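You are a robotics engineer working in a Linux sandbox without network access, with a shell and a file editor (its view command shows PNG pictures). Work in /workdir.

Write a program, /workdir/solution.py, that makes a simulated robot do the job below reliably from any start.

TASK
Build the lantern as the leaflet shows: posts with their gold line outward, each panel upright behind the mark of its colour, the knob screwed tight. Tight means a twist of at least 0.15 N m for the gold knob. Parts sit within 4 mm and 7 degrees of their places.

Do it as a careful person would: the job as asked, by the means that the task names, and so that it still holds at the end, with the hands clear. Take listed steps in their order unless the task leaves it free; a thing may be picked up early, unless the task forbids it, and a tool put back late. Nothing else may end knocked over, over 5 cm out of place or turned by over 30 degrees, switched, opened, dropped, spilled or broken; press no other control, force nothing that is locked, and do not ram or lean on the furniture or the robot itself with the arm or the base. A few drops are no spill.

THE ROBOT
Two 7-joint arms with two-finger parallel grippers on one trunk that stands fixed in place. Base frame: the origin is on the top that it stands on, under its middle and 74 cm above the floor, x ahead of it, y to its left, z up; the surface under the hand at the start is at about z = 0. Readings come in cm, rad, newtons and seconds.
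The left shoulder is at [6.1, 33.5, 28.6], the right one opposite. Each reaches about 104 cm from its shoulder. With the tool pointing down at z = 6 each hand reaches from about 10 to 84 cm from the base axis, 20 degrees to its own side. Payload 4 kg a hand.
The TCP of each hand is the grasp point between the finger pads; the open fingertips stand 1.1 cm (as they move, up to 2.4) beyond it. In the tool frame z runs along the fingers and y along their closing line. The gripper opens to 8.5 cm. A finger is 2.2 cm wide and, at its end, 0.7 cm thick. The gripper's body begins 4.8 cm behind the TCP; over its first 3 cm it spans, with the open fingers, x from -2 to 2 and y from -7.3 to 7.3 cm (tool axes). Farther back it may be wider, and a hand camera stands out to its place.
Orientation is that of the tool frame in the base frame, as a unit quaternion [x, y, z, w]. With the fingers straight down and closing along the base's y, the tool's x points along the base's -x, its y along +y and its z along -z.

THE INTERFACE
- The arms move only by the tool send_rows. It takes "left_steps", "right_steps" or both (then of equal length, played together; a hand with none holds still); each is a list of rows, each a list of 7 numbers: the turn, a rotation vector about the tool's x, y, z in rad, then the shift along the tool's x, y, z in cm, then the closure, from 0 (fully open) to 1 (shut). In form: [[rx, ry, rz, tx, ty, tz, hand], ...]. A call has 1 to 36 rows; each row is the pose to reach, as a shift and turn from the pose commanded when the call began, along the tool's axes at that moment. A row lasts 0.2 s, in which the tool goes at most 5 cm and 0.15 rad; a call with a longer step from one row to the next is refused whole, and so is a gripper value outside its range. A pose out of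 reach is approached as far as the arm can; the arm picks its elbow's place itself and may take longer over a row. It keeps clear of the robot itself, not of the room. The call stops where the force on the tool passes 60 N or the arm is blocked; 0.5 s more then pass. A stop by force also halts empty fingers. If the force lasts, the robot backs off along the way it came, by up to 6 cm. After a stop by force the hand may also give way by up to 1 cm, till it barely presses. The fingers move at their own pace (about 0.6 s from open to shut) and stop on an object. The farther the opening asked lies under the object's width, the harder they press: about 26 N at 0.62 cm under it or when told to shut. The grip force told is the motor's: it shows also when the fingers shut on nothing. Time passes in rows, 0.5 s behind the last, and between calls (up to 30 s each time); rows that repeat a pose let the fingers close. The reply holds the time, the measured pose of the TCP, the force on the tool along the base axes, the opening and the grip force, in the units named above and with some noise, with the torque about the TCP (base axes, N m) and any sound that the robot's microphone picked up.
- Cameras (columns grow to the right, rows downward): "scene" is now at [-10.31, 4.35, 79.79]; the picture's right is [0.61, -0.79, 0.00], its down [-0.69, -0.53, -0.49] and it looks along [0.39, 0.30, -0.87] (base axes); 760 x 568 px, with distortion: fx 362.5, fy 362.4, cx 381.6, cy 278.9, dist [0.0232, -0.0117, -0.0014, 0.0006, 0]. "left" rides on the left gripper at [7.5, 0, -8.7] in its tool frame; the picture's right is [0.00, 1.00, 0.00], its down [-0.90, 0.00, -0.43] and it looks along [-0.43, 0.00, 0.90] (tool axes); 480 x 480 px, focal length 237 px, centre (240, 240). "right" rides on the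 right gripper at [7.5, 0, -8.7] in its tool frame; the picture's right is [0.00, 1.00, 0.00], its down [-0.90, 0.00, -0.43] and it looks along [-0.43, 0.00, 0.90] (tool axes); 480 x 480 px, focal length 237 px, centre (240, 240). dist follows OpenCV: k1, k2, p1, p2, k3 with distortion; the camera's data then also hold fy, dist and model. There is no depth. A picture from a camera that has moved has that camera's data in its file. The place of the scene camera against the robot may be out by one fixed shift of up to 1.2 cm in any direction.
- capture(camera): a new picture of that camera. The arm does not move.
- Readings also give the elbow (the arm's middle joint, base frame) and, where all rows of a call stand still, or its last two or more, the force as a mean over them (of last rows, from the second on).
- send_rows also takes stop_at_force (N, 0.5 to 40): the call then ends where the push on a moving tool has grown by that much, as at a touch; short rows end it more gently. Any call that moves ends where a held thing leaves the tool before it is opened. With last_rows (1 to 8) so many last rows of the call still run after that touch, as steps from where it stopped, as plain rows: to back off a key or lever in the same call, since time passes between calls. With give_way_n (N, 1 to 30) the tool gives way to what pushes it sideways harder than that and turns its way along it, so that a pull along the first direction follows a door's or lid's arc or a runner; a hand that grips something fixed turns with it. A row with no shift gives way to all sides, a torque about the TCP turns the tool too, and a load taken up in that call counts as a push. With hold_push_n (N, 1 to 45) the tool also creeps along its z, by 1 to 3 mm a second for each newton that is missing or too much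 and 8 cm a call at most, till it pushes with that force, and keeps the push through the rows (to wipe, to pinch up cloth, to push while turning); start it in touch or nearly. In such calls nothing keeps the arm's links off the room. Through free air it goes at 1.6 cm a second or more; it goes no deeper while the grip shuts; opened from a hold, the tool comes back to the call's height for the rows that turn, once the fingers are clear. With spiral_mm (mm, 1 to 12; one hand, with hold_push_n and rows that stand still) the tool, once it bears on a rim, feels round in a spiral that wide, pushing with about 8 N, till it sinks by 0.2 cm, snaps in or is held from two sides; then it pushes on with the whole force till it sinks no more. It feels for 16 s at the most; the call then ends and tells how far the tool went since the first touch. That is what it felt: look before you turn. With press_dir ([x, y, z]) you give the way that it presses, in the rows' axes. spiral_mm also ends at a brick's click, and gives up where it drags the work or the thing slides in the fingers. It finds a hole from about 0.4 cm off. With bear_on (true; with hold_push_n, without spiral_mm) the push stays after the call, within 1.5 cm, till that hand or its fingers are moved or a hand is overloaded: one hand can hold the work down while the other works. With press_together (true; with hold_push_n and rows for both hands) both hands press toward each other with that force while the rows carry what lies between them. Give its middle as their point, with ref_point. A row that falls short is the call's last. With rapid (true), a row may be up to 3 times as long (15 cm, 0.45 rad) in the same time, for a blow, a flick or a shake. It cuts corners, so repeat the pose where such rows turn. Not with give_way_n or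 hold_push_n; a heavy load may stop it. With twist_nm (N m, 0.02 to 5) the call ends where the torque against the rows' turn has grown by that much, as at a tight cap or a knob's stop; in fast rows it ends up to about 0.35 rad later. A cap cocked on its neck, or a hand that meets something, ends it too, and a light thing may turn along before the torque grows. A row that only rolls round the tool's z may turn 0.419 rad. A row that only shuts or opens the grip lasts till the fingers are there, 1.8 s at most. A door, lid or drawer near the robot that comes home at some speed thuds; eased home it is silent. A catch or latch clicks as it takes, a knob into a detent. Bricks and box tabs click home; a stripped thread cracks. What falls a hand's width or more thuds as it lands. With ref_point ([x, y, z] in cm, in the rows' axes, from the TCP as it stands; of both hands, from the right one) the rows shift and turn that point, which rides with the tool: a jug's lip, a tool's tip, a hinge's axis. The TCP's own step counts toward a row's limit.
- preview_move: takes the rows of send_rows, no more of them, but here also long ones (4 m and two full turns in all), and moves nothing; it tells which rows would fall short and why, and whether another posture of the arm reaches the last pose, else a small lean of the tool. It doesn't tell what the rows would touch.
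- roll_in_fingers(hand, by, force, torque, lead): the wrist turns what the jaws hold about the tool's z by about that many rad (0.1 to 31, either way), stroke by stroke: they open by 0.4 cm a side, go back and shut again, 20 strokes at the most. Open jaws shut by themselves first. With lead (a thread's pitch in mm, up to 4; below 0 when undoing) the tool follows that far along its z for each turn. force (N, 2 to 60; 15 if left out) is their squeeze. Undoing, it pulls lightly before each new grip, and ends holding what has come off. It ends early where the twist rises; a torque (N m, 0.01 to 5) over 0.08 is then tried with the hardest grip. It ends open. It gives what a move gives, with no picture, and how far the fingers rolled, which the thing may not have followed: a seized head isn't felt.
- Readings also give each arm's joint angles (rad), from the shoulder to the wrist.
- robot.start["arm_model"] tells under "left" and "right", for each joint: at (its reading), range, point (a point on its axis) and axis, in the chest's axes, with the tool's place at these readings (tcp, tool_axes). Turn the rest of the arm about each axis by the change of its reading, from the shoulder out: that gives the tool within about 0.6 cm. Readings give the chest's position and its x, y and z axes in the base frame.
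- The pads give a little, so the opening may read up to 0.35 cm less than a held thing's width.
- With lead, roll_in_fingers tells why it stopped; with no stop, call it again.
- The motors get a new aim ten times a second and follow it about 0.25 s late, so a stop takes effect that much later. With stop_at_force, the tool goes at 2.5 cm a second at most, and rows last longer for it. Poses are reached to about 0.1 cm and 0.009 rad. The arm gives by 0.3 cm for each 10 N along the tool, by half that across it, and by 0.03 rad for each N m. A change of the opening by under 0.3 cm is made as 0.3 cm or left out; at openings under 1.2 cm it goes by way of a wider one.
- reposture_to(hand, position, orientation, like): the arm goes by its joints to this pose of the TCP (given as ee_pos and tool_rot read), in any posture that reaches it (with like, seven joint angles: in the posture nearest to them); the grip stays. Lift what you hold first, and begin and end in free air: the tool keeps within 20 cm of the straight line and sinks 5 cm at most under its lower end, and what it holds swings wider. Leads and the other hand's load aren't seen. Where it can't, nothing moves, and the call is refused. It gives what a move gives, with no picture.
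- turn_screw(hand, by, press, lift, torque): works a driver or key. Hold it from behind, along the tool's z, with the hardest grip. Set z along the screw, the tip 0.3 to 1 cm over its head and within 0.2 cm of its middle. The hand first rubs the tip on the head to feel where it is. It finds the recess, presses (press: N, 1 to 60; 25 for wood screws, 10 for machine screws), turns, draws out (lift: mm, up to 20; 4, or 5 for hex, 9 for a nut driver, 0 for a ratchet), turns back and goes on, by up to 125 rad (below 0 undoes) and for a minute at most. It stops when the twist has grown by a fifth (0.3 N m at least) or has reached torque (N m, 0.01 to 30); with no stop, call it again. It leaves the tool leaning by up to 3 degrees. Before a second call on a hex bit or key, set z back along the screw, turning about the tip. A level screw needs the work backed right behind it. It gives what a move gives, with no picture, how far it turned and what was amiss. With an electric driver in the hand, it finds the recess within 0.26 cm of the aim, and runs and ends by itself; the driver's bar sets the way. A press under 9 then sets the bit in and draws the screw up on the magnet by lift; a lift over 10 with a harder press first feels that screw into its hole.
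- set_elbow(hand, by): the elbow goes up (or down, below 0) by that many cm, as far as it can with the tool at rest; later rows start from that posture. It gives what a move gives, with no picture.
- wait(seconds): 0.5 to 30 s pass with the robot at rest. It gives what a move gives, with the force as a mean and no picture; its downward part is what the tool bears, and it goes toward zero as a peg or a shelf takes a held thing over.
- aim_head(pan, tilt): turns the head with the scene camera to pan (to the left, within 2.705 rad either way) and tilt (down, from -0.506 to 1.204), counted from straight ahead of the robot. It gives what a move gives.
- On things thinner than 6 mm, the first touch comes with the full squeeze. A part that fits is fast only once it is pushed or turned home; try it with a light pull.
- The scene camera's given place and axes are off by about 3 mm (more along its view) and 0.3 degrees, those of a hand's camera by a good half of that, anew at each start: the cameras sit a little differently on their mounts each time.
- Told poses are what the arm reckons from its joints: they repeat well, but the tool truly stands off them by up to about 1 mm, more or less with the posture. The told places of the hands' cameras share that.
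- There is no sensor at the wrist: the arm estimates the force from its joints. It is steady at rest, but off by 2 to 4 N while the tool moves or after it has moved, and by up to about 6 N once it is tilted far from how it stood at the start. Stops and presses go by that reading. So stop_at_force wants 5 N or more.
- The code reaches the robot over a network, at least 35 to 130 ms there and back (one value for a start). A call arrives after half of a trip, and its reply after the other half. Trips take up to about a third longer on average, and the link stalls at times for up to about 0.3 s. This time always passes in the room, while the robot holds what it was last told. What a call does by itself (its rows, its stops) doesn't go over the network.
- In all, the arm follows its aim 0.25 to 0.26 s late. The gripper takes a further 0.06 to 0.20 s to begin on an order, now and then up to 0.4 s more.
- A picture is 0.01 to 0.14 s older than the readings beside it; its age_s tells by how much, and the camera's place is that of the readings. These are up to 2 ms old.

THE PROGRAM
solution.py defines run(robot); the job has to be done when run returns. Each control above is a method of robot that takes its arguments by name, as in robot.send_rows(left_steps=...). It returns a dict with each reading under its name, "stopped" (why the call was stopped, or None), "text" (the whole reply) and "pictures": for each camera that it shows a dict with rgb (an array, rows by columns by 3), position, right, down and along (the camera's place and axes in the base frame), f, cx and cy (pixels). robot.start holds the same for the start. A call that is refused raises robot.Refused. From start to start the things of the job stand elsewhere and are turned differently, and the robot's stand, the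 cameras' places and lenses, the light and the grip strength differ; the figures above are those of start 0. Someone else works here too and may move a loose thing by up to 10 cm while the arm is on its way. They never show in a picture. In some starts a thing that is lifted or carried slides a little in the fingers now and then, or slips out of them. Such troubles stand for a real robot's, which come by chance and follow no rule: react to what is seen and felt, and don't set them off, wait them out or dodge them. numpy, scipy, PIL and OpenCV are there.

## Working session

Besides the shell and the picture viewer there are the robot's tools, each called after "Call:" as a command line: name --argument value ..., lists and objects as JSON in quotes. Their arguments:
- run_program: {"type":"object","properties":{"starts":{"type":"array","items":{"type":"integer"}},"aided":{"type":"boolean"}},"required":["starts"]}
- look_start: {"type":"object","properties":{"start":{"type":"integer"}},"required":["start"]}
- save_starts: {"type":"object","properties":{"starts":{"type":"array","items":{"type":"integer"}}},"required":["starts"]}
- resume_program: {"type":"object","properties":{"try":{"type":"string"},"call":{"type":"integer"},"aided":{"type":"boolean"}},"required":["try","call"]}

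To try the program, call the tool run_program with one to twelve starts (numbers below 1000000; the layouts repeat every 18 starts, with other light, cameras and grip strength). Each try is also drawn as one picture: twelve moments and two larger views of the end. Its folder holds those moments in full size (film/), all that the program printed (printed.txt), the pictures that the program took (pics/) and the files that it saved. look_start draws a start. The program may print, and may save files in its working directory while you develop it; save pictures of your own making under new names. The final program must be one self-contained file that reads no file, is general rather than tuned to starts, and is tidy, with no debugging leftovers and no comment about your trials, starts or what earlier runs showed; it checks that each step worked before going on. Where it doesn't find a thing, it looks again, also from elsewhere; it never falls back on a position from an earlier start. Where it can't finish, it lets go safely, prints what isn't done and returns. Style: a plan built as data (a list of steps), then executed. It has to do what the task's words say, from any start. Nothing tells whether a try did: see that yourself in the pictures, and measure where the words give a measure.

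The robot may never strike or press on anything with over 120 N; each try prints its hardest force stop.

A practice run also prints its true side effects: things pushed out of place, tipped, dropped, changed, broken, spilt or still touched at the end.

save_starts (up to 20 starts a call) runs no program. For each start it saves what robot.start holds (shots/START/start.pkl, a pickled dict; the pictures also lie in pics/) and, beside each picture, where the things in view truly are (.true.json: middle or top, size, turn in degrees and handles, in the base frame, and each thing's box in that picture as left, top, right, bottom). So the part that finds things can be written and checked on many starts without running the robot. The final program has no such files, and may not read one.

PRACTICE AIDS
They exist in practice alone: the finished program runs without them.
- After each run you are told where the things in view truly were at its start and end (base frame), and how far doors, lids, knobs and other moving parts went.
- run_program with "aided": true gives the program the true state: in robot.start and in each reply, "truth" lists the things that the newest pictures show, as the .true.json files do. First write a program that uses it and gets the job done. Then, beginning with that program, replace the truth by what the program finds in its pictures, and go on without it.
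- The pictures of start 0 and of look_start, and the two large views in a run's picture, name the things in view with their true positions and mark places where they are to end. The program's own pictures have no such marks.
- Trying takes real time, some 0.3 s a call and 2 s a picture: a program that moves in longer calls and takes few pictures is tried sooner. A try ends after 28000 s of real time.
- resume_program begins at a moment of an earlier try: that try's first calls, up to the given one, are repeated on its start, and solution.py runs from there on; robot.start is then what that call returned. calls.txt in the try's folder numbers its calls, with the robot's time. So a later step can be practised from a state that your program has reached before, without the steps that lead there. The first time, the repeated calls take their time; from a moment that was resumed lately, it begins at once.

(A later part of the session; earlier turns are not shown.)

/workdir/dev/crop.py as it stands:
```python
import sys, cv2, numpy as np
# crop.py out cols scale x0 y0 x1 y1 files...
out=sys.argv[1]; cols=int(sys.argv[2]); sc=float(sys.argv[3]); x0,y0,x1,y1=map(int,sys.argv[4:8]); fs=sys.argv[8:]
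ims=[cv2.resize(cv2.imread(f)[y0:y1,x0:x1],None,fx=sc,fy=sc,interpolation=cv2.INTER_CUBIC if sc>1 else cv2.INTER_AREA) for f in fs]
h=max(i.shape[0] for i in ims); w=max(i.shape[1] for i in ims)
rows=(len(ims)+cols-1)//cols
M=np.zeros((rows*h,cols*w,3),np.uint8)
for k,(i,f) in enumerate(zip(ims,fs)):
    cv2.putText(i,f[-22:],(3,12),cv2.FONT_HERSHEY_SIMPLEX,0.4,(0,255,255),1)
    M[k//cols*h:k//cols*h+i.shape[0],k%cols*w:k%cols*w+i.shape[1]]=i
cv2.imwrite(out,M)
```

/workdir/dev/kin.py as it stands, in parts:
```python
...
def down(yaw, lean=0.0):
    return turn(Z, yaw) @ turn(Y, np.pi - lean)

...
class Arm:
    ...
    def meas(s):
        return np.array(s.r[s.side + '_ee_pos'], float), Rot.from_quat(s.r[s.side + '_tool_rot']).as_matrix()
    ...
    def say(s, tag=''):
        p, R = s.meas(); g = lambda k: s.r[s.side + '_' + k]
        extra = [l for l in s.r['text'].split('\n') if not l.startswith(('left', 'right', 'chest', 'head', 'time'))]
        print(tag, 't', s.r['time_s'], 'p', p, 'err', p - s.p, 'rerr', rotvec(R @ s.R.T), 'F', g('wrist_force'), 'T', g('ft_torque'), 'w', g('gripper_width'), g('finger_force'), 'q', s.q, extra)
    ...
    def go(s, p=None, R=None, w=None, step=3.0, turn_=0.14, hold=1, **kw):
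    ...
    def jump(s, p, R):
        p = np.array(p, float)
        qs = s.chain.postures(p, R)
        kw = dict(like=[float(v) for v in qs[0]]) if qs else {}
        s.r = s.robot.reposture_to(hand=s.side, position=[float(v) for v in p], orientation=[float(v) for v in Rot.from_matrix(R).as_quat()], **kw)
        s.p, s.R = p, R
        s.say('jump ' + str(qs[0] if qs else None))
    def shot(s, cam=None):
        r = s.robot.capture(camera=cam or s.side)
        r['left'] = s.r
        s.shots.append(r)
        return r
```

Call:
run_program --starts '[12]' --aided true

```text
start 12: the program crashed; ended at 174 s after 94 calls; force stops 0; side effects: none; picture: runs/006_start12/film.png
truly, at the start (base frame, cm): lantern foot middle [48.2, 48.4, 9.9], turned 132.0 degrees; lantern lamp middle [41.4, 62.0, 2.4], turned -155.0 degrees; lantern post middle [57.5, 84.8, 7.6], turned 151.0 degrees; red lantern panel middle [21.2, 48.7, 6.0], turned -128.0 degrees; lantern post middle [54.8, 79.9, 7.6], turned 151.0 degrees; lantern post middle [52.2, 75.1, 7.6], turned 151.0 degrees; red lantern panel middle [24.4, 46.3, 6.0], turned -128.0 degrees; lantern post middle [61.9, 82.4, 7.6], turned 151.0 degrees; cream lantern panel middle [19.3, 39.6, 6.0], turned -128.0 degrees; lantern post middle [59.2, 77.5, 7.6], turned 151.0 degrees; red lantern panel middle [27.6, 43.8, 6.0], turned -128.0 degrees; lantern post middle [56.6, 72.7, 7.6], turned 151.0 degrees; cream lantern panel middle [22.4, 37.2, 6.0], turned -128.0 degrees; lantern crown middle [66.1, 60.8, 1.4], turned -47.0 degrees; lantern roof middle [36.0, 29.6, 2.3], turned -120.0 degrees; gold knob middle [33.7, 55.1, 1.3], turned -138.0 degrees
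truly, at the end (base frame, cm): lantern foot middle [48.2, 48.4, 9.9], turned 132.0 degrees; lantern lamp middle [48.7, 61.7, 2.4], turned -156.0 degrees; lantern post middle [57.5, 84.8, 7.6], turned 151.0 degrees; red lantern panel middle [21.2, 48.8, 6.0], turned -128.0 degrees; lantern post middle [54.8, 79.9, 7.6], turned 151.0 degrees; cream lantern panel middle [16.1, 42.1, 6.0], turned -128.0 degrees; lantern post middle [52.2, 75.1, 7.6], turned 151.0 degrees; red lantern panel middle [24.4, 46.3, 6.0], turned -128.0 degrees; lantern post middle [61.9, 82.4, 7.6], turned 151.0 degrees; cream lantern panel middle [19.2, 39.7, 6.0], turned -128.0 degrees; lantern post middle [59.2, 77.5, 7.6], turned 151.0 degrees; red lantern panel middle [28.0, 43.5, 6.0], turned -128.0 degrees; lantern post middle [56.6, 72.7, 7.6], turned 151.0 degrees; cream lantern panel middle [22.4, 37.2, 6.0], turned -128.0 degrees; lantern crown middle [66.1, 60.7, 1.4], turned -47.0 degrees; lantern roof middle [36.0, 29.6, 2.3], turned -120.0 degrees
3] w 6.47 0.1 q [-0.433  1.033  0.     0.255  0.003  1.857  0.204] []
down t 146.7 p [66.13 60.8   3.21] err [0.03 0.   0.01] rerr [-0.     0.004  0.004] F [0.9, -0.1, -0.5] T [0.06, 0.17, 0.05] w 6.47 0.0 q [-0.435  1.112 -0.003  0.888  0.007  1.143  0.201] []
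shut t 148.7 p [66.15 60.76  3.21] err [ 0.05 -0.04  0.01] rerr [-0.     0.002  0.002] F [-0.2, 0.1, -0.3] T [-0.05, 0.1, -0.03] w 3.44 31.9 q [-0.436  1.11  -0.005  0.89   0.005  1.141  0.204] []
lift t 150.1 p [66.03 60.75  6.16] err [-0.07 -0.05 -0.04] rerr [-0.     0.002  0.002] F [-0.2, -0.4, -0.6] T [0.13, 0.01, -0.03] w 3.44 31.7 q [-0.436  1.073 -0.005  0.874  0.005  1.196  0.202] []
up t 152.5 p [66.09 60.73 27.95] err [-0.01 -0.07 -0.05] rerr [-0.     0.002  0.002] F [0.2, -0.6, -0.3] T [0.09, -0.08, -0.15] w 3.44 31.1 q [-0.433  1.023  0.007  0.276 -0.005  1.845  0.206] []
jump [-0.107  0.187  0.     1.574  0.     1.38   0.473] t 156.7 p [44.45 36.99 33.03] err [-0.05 -0.01  0.03] rerr [-0.    -0.002  0.005] F [0.1, -1.1, -1.4] T [0.13, -0.13, -0.06] w 3.44 31.9 q [-0.143  0.187 -0.044  1.574  0.007  1.379  0.461] []
jump [-0.435  1.024  0.     0.273  0.     1.845  0.208] t 164.3 p [66.15 60.79 27.97] err [ 0.05 -0.01 -0.03] rerr [-0.006 -0.001 -0.002] F [0.1, 0.0, -1.3] T [-0.1, -0.12, -0.03] w 3.44 31.7 q [-0.433  1.026  0.03   0.269 -0.033  1.848  0.215] []
back t 168.8 p [66.13 60.82  3.74] err [0.03 0.02 0.54] rerr [-0.002 -0.004 -0.002] F [-0.6, -0.4, 6.1] T [-0.05, 0.26, 0.01] w 3.44 31.7 q [-0.436  1.101 -0.002  0.894  0.     1.145  0.211] []
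roof
Traceback (most recent call last):
  File "solution.py", line 104, in run
    L.jump([xy[0], xy[1], 28], down(rad(yaw)))
    ~~~~~~^^^^^^^^^^^^^^^^^^^^^^^^^^^^^^^^^^^^
  File "solution.py", line 85, in jump
    s.r = s.robot.reposture_to(hand=s.side, position=[float(v) for v in p], orientation=[float(v) for v in Rot.from_matrix(R).as_quat()], **kw)
          ~~~~~~~~~~~~~~~~~~~~^^^^^^^^^^^^^^^^^^^^^^^^^^^^^^^^^^^^^^^^^^^^^^^^^^^^^^^^^^^^^^^^^^^^^^^^^^^^^^^^^^^^^^^^^^^^^^^^^^^^^^^^^^^^^^^^^
Refused: it found no way there; nothing moved
```

```bash
cd /workdir; ls runs/006_start12/pics | grep png | tr '\n' ' '; cut -c1-230 runs/006_start12/printed.txt | grep -v ^jump
```

```text
000_left.png 000_right.png 000_scene.png 004_left.png 007_left.png 009_left.png 012_left.png 016_left.png 020_left.png 024_left.png 026_right.png 029_right.png 035_left.png 043_left.png 047_left.png 051_left.png 053_right.png 056_right.png 062_left.png 070_left.png 074_left.png 077_left.png 080_right.png 083_right.png 088_left.png 095_left.png 099_left.png 102_left.png 105_right.png 108_right.png 113_left.png post
down t 38.7 p [52.18 75.12 12.59] err [-0.02  0.02 -0.01] rerr [-0.004 -0.    -0.004] F [0.7, -0.5, -0.2] T [0.01, 0.09, 0.01] w 3.16 0.0 q [-0.731  0.906  0.026  1.025 -0.026  1.215 -0.304] []
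shut t 40.7 p [52.18 75.13 12.61] err [-0.02  0.03  0.01] rerr [-0.002 -0.001 -0.004] F [0.4, -0.3, 0.2] T [0.03, 0.09, 0.02] w 1.57 31.7 q [-0.731  0.904  0.028  1.025 -0.026  1.215 -0.304] []
lift t 42.2 p [52.19 75.1  15.61] err [-0.01  0.    0.01] rerr [-0.003 -0.002 -0.004] F [1.0, -0.9, -1.0] T [0.17, 0.24, -0.04] w 1.57 32.1 q [-0.731  0.878  0.03   0.981 -0.028  1.285 -0.304] []
up t 44.2 p [52.22 75.08 30.98] err [ 0.02 -0.02 -0.02] rerr [-0.004 -0.    -0.004] F [0.6, -0.1, 0.1] T [-0.05, 0.15, -0.04] w 1.57 31.8 q [-0.731  0.848  0.045  0.545 -0.038  1.751 -0.307] []
back t 62.7 p [52.13 75.09 12.61] err [-0.07 -0.01  0.01] rerr [ 0.003 -0.001 -0.001] F [1.3, 0.5, 0.3] T [-0.12, 0.21, 0.05] w 1.57 31.4 q [-0.735  0.901  0.014  1.033 -0.009  1.204 -0.318] []
panel
down t 76.4 p [27.58 43.78 11.58] err [-0.02 -0.02 -0.02] rerr [ 0.001 -0.002 -0.001] F [0.7, 0.5, 0.2] T [-0.08, 0.11, 0.0] w 2.52 0.0 q [-0.457  0.201  0.014  2.419 -0.007  0.52  -0.428] []
shut t 78.4 p [27.61 43.77 11.58] err [ 0.01 -0.03 -0.02] rerr [-0.001 -0.003 -0.001] F [1.4, 0.1, 0.3] T [-0.1, 0.02, 0.02] w 0.39 27.8 q [-0.461  0.201  0.014  2.421 -0.01   0.518 -0.422] []
lift t 79.9 p [27.6  43.8  14.66] err [0.   0.   0.06] rerr [ 0.001 -0.002 -0.001] F [-0.4, -0.2, 0.4] T [-0.06, 0.0, -0.16] w 0.39 28.2 q [-0.456  0.112  0.017  2.367 -0.005  0.66  -0.429] []
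up t 81.9 p [27.61 43.85 30.98] err [ 0.01  0.05 -0.02] rerr [-0.002 -0.001 -0.001] F [-0.9, -0.2, -0.6] T [-0.01, -0.24, 0.02] w 0.39 27.4 q [-0.442 -0.148  0.026  1.986  0.003  1.304 -0.44 ] []
back t 99.8 p [27.6  43.76 11.6 ] err [ 0.   -0.04  0.  ] rerr [ 0.001 -0.002  0.004] F [-0.3, 0.2, 0.1] T [-0.12, -0.25, 0.16] w 0.39 28.1 q [-0.442  0.201  0.03   2.419 -0.01   0.52  -0.433] []
lamp
down t 112.0 p [41.36 62.    2.79] err [-0.04  0.   -0.01] rerr [0.001 0.002 0.002] F [-0.4, 0.3, 0.4] T [-0.07, 0.07, 0.15] w 6.47 0.1 q [-0.672  0.735  0.023  1.815 -0.024  0.593  0.185] []
shut t 114.0 p [41.36 62.01  2.78] err [-0.04  0.01 -0.02] rerr [0.001 0.002 0.002] F [-0.4, 0.3, 0.5] T [-0.08, 0.07, 0.15] w 0.0 25.4 q [-0.672  0.735  0.023  1.815 -0.024  0.593  0.185] []
lift t 115.5 p [41.36 61.99  5.8 ] err [-0.04 -0.01  0.  ] rerr [0.001 0.002 0.002] F [-0.8, 1.1, 0.4] T [-0.11, -0.16, -0.15] w 0.0 25.4 q [-0.67   0.674  0.026  1.799 -0.023  0.668  0.183] []
up t 118.1 p [41.37 61.96 31.04] err [-0.03 -0.04  0.04] rerr [0.002 0.001 0.002] F [-0.3, -0.2, 1.0] T [0.05, -0.06, -0.04] w 0.0 25.7 q [-0.654  0.36   0.047  1.401 -0.014  1.381  0.178] []
back t 132.1 p [41.4  61.94  2.81] err [ 0.   -0.06  0.01] rerr [-0.001 -0.002 -0.006] F [0.6, 0.0, 1.9] T [-0.11, 0.02, 0.04] w 0.0 26.0 q [-0.684  0.733  0.009  1.817 -0.012  0.59   0.182] []
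crown
down t 146.7 p [66.13 60.8   3.21] err [0.03 0.   0.01] rerr [-0.     0.004  0.004] F [0.9, -0.1, -0.5] T [0.06, 0.17, 0.05] w 6.47 0.0 q [-0.435  1.112 -0.003  0.888  0.007  1.143  0.201] []
shut t 148.7 p [66.15 60.76  3.21] err [ 0.05 -0.04  0.01] rerr [-0.     0.002  0.002] F [-0.2, 0.1, -0.3] T [-0.05, 0.1, -0.03] w 3.44 31.9 q [-0.436  1.11  -0.005  0.89   0.005  1.141  0.204] []
lift t 150.1 p [66.03 60.75  6.16] err [-0.07 -0.05 -0.04] rerr [-0.     0.002  0.002] F [-0.2, -0.4, -0.6] T [0.13, 0.01, -0.03] w 3.44 31.7 q [-0.436  1.073 -0.005  0.874  0.005  1.196  0.202] []
up t 152.5 p [66.09 60.73 27.95] err [-0.01 -0.07 -0.05] rerr [-0.     0.002  0.002] F [0.2, -0.6, -0.3] T [0.09, -0.08, -0.15] w 3.44 31.1 q [-0.433  1.023  0.007  0.276 -0.005  1.845  0.206] []
back t 168.8 p [66.13 60.82  3.74] err [0.03 0.02 0.54] rerr [-0.002 -0.004 -0.002] F [-0.6, -0.4, 6.1] T [-0.05, 0.26, 0.01] w 3.44 31.7 q [-0.436  1.101 -0.002  0.894  0.     1.145  0.211] []
roof
Traceback (most recent call last):
  File "solution.py", line 104, in run
    L.jump([xy[0], xy[1], 28], down(rad(yaw)))
    ~~~~~~^^^^^^^^^^^^^^^^^^^^^^^^^^^^^^^^^^^^
  File "solution.py", line 85, in jump
    s.r = s.robot.reposture_to(hand=s.side, position=[float(v) for v in p], orientation=[float(v) for v in Rot.from_matrix(R).as_quat()], **kw)
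          ~~~~~~~~~~~~~~~~~~~~^^^^^^^^^^^^^^^^^^^^^^^^^^^^^^^^^^^^^^^^^^^^^^^^^^^^^^^^^^^^^^^^^^^^^^^^^^^^^^^^^^^^^^^^^^^^^^^^^^^^^^^^^^^^^^^^^
Refused: it found no way there; nothing moved
```

```bash
cd /workdir; P=runs/006_start12/pics; python3 dev/crop.py dev/a.png 3 2 90 60 390 420 $P/{026,029,053,056,105,108}_right.png;  python3 dev/crop.py dev/b.png 4 1 0 0 480 480 $P/{020,035,047,051,062,099,102,113}_left.png
```

```text
(no output)
```

View /workdir/dev/a.png

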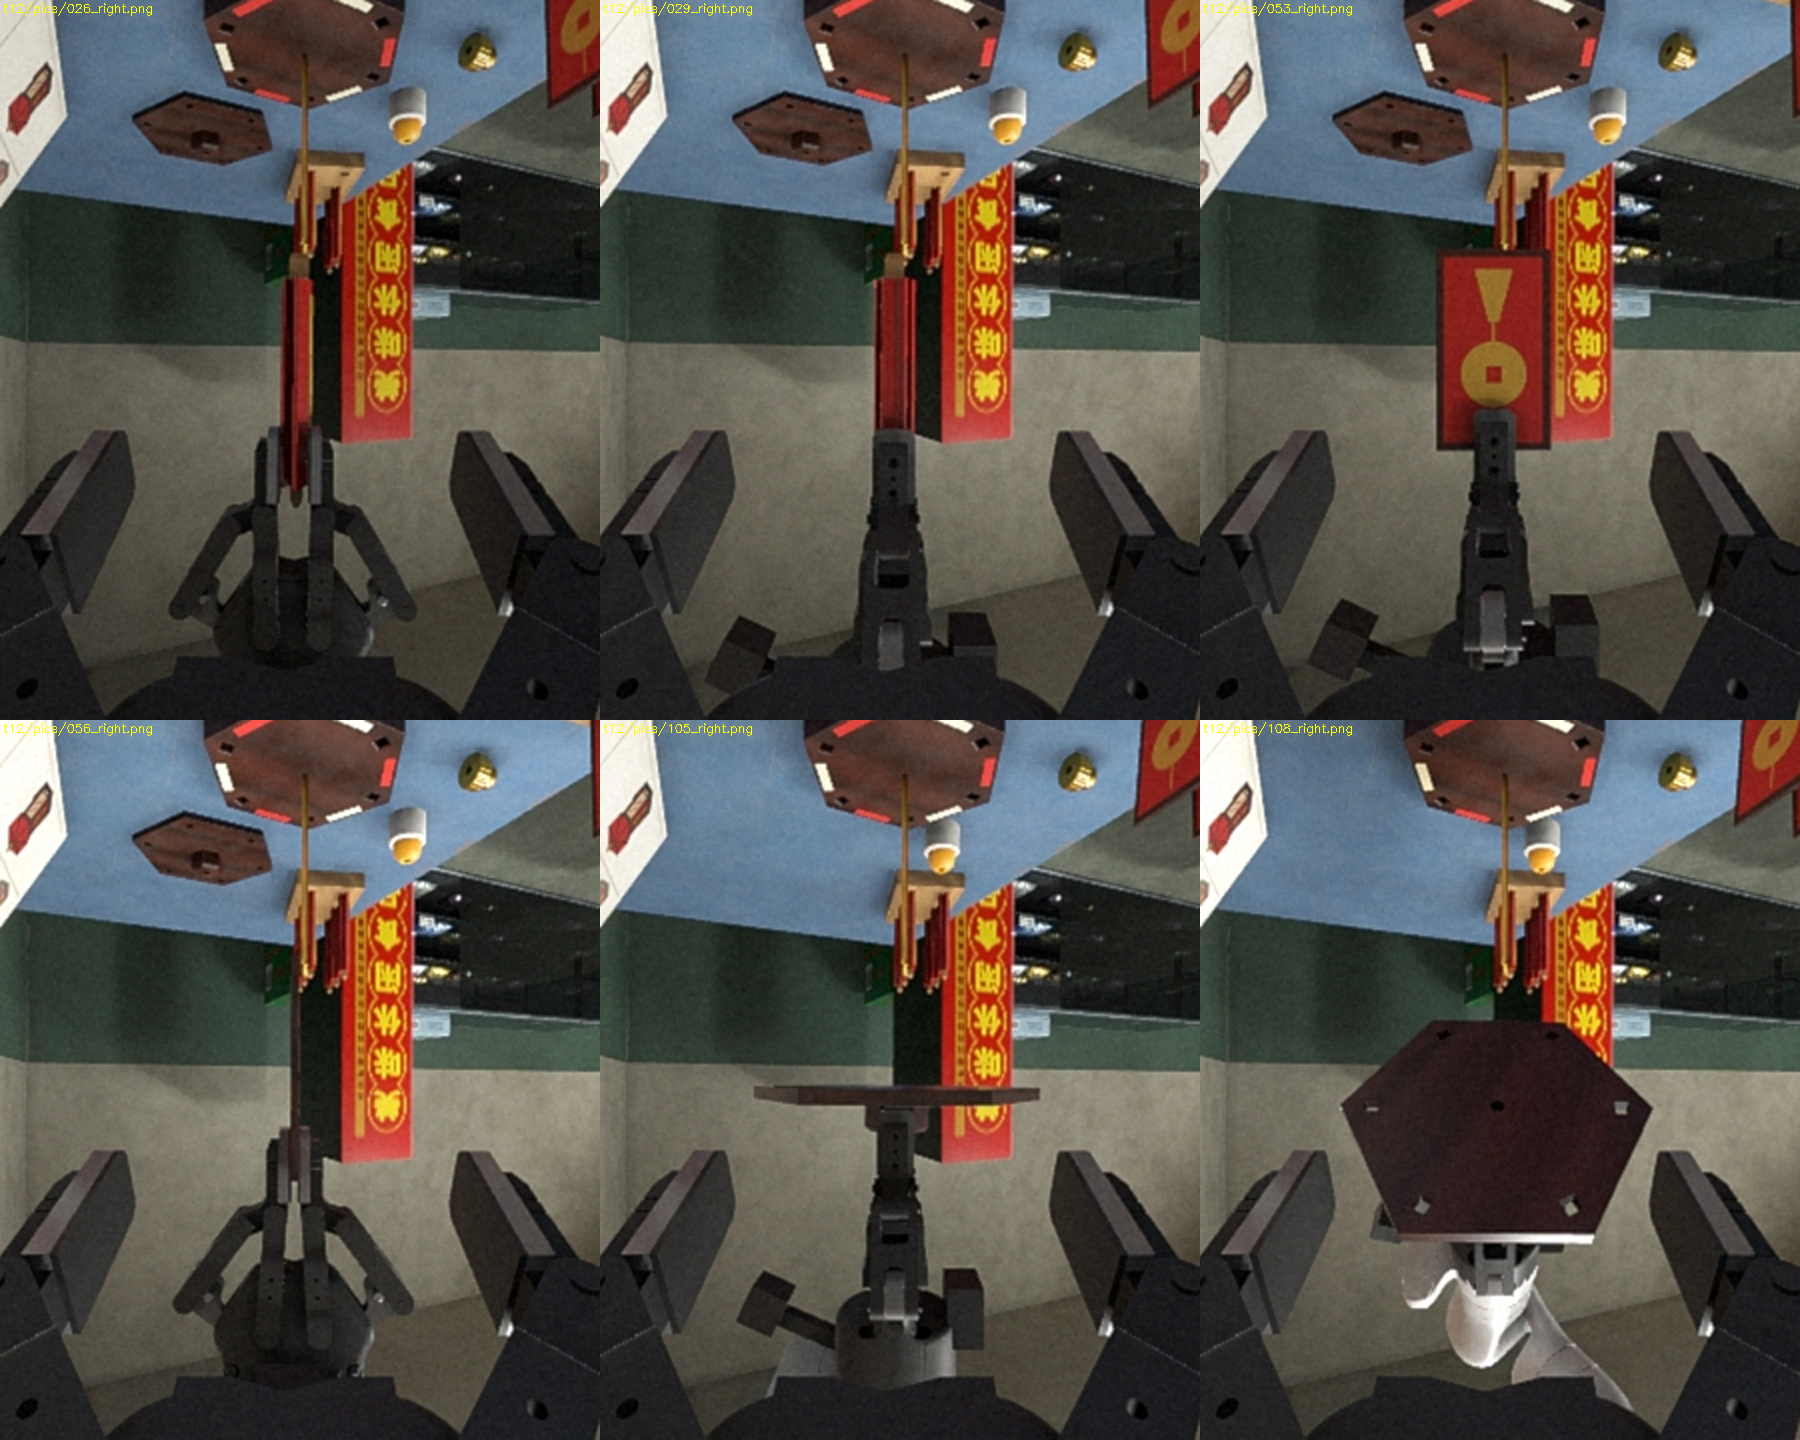

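View /workdir/dev/b.png

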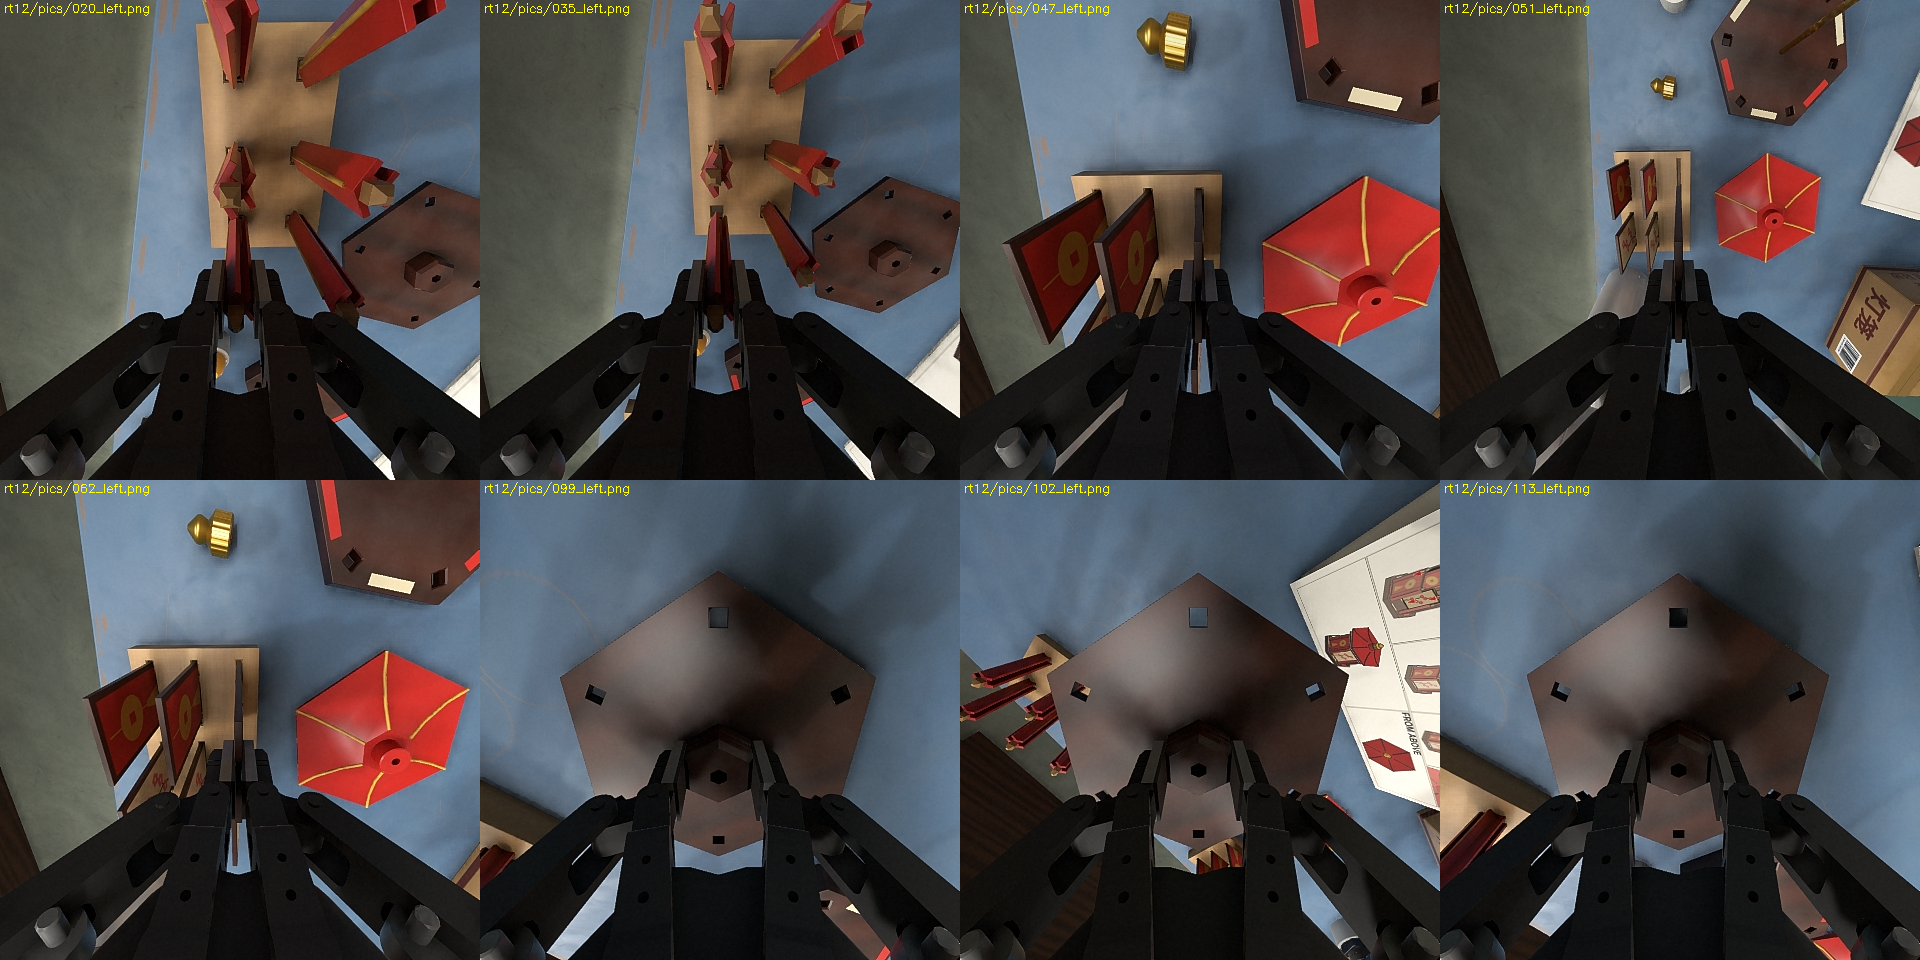

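```bash
cd /workdir; python3 - <<'E'
import json
for s in range(18):
    seen={}
    for cam in ['scene','left','right']:
        for t in json.load(open(f'/workdir/shots/{s}/pics/000_{cam}.true.json'))['things']: seen[(t['name'],tuple(t['centre']))]=t
    import numpy as np
    r=lambda n:[round(float(np.hypot(k[1][0]-6,k[1][1]-33))) for k in seen if n in k[0]]
    print(s,'yaws',{t['yaw'] for t in seen.values() if 'post' in t['name']},{t['yaw'] for t in seen.values() if 'panel' in t['name']},'r post',sorted(r('post')),'panel',sorted(r('panel')),'foot',r('foot'),'crown',r('crown'),'lamp',r('lamp'),'roof',r('roof'))
E
cat dev/kin.py > solution.py; cat >> solution.py <<'E'

def run(robot):
    shots = []
    L = Arm(robot, 'left', shots)
    rad = np.radians
    L.go(L.p + [0, 0, 32 - L.p[2]])
    L.go([40, 55, 32]); L.say('row')
    L.jump([40, 55, 32], down(-0.5))
    L.go(R=down(-3.0), turn_=0.4); L.say('pure roll')
    L.go([30, 62, 32], down(-2.5)); L.say('row')
    T = L.shot()['truth']
    def near(name, xy):
        c = [t for t in L.shot()['truth'] if name in t['name']]
        return min(c, key=lambda t: np.hypot(*(np.array(t['centre'][:2]) - xy))) if c else None
    T = T + robot.start['truth']
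    posts = [t for t in T if 'post' in t['name']]
    p0 = min(posts, key=lambda t: np.hypot(t['centre'][0] - 6, t['centre'][1] - 33))
    roof = [t for t in T if 'roof' in t['name']][0]
    for name, t, z, w0, dy in [('post', p0, 12.6, 3.2, 90 - 360)] * 7 + [('roof', roof, 5.6, 6.5, None)] * 7:
        xy = np.array(t['centre'][:2]); yaw = rad(t['yaw'] + dy) if dy else -3.0
        L.go([L.p[0], L.p[1], 29]); L.go([xy[0], xy[1], 29], down(yaw))
        L.go([xy[0], xy[1], z + 6], w=w0)
        u = near(name, xy); xy = np.array(u['centre'][:2]); t['centre'] = u['centre']
        if u['tilt'] > 5: print('lost', u); continue
        L.go([xy[0], xy[1], z + 6])
        L.go([xy[0], xy[1], z], step=2, stop_at_force=15)
        L.go(w=0, hold=4)
        log = []
        for p in ([xy[0], xy[1], z + 3], [xy[0], xy[1], 28], [xy[0] - 10, xy[1] - 3, 31], [xy[0], xy[1], 28], [xy[0], xy[1], z + 3]):
            L.go(p)
            if len(log) in (0, 2, 4):
                v = near(name, xy); m = L.meas()
                log.append((v and (m[1].T @ (np.array(v['centre']) - m[0])).round(2).tolist(), v and v['tilt'], v and v['yaw'], L.r['left_gripper_width']))
            else: log.append(L.r['left_gripper_width'])
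        print(name, L.r['time_s'], log)
        L.go([xy[0], xy[1], z - 0.1], step=1, stop_at_force=8)
        L.go(w=w0, hold=3)
    L.say('end')
E
```

```text
0 yaws {165.0} {-82.0} r post [27, 28, 32, 33, 37, 39] panel [13, 13, 14, 21, 22, 22] foot [20] crown [42] lamp [11] roof [31]
1 yaws {126.0} {-140.0} r post [59, 60, 65, 65, 70, 71] panel [19, 19, 20, 27, 27, 28] foot [45] crown [67] lamp [51] roof [32]
2 yaws {139.0} {-126.0} r post [58, 58, 63, 63, 69, 69] panel [15, 17, 20, 23, 24, 26] foot [50] crown [68] lamp [39] roof [36]
3 yaws {132.0} {-130.0} r post [61, 61, 66, 67, 72, 72] panel [21, 22, 23, 30, 30, 31] foot [48] crown [76] lamp [60] roof [24]
4 yaws {126.0} {-141.0} r post [55, 55, 60, 61, 66, 66] panel [17, 17, 18, 25, 25, 26] foot [48] crown [69] lamp [38] roof [30]
5 yaws {134.0} {-158.0} r post [64, 64, 70, 70, 75, 75] panel [22, 23, 24, 31, 31, 32] foot [59] crown [78] lamp [53] roof [35]
6 yaws {122.0} {-142.0} r post [62, 63, 68, 69, 73, 74] panel [16, 16, 17, 24, 25, 25] foot [50] crown [77] lamp [42] roof [34]
7 yaws {136.0} {-136.0} r post [63, 64, 69, 69, 74, 75] panel [24, 24, 25, 33, 33, 33] foot [52] crown [76] lamp [82] roof [28]
8 yaws {143.0} {-145.0} r post [57, 58, 63, 64, 68, 69] panel [21, 21, 22, 30, 30, 30] foot [52] crown [80] lamp [48] roof [31]
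9 yaws {143.0} {-97.0} r post [63, 64, 69, 70, 74, 75] panel [23, 27, 29, 30, 32, 35] foot [69] crown [93] lamp [52] roof [37]
10 yaws {134.0} {-125.0} r post [59, 59, 65, 65, 70, 70] panel [14, 16, 20, 21, 23] foot [48] crown [72] lamp [46] roof [31]
11 yaws {133.0} {-133.0} r post [53, 53, 58, 58, 64, 64] panel [16, 17, 19, 25, 25, 26] foot [55] crown [80] lamp [41] roof [33]
12 yaws {151.0} {-128.0} r post [63, 64, 68, 69, 73, 75] panel [15, 17, 22, 23, 24] foot [45] crown [66] lamp [46] roof [30]
13 yaws {134.0} {-145.0} r post [55, 55, 61, 61, 66, 66] panel [16, 24, 24, 24] foot [47] crown [80] lamp [48] roof [30]
14 yaws {136.0} {-113.0} r post [63, 63, 68, 68, 74, 74] panel [14, 17, 20, 22, 24, 26] foot [47] crown [80] lamp [48] roof [32]
15 yaws {151.0} {-135.0} r post [62, 64, 67, 69, 73, 74] panel [34, 34, 35, 42, 42, 43] foot [54] crown [84] lamp [51] roof [32]
16 yaws {129.0} {-125.0} r post [64, 64, 69, 70, 75, 75] panel [17, 19, 24, 25, 26] foot [42] crown [72] lamp [51] roof [36]
17 yaws {142.0} {-129.0} r post [53, 54, 58, 59, 64, 64] panel [16, 23, 23, 24] foot [53] crown [75] lamp [36] roof [28]
```

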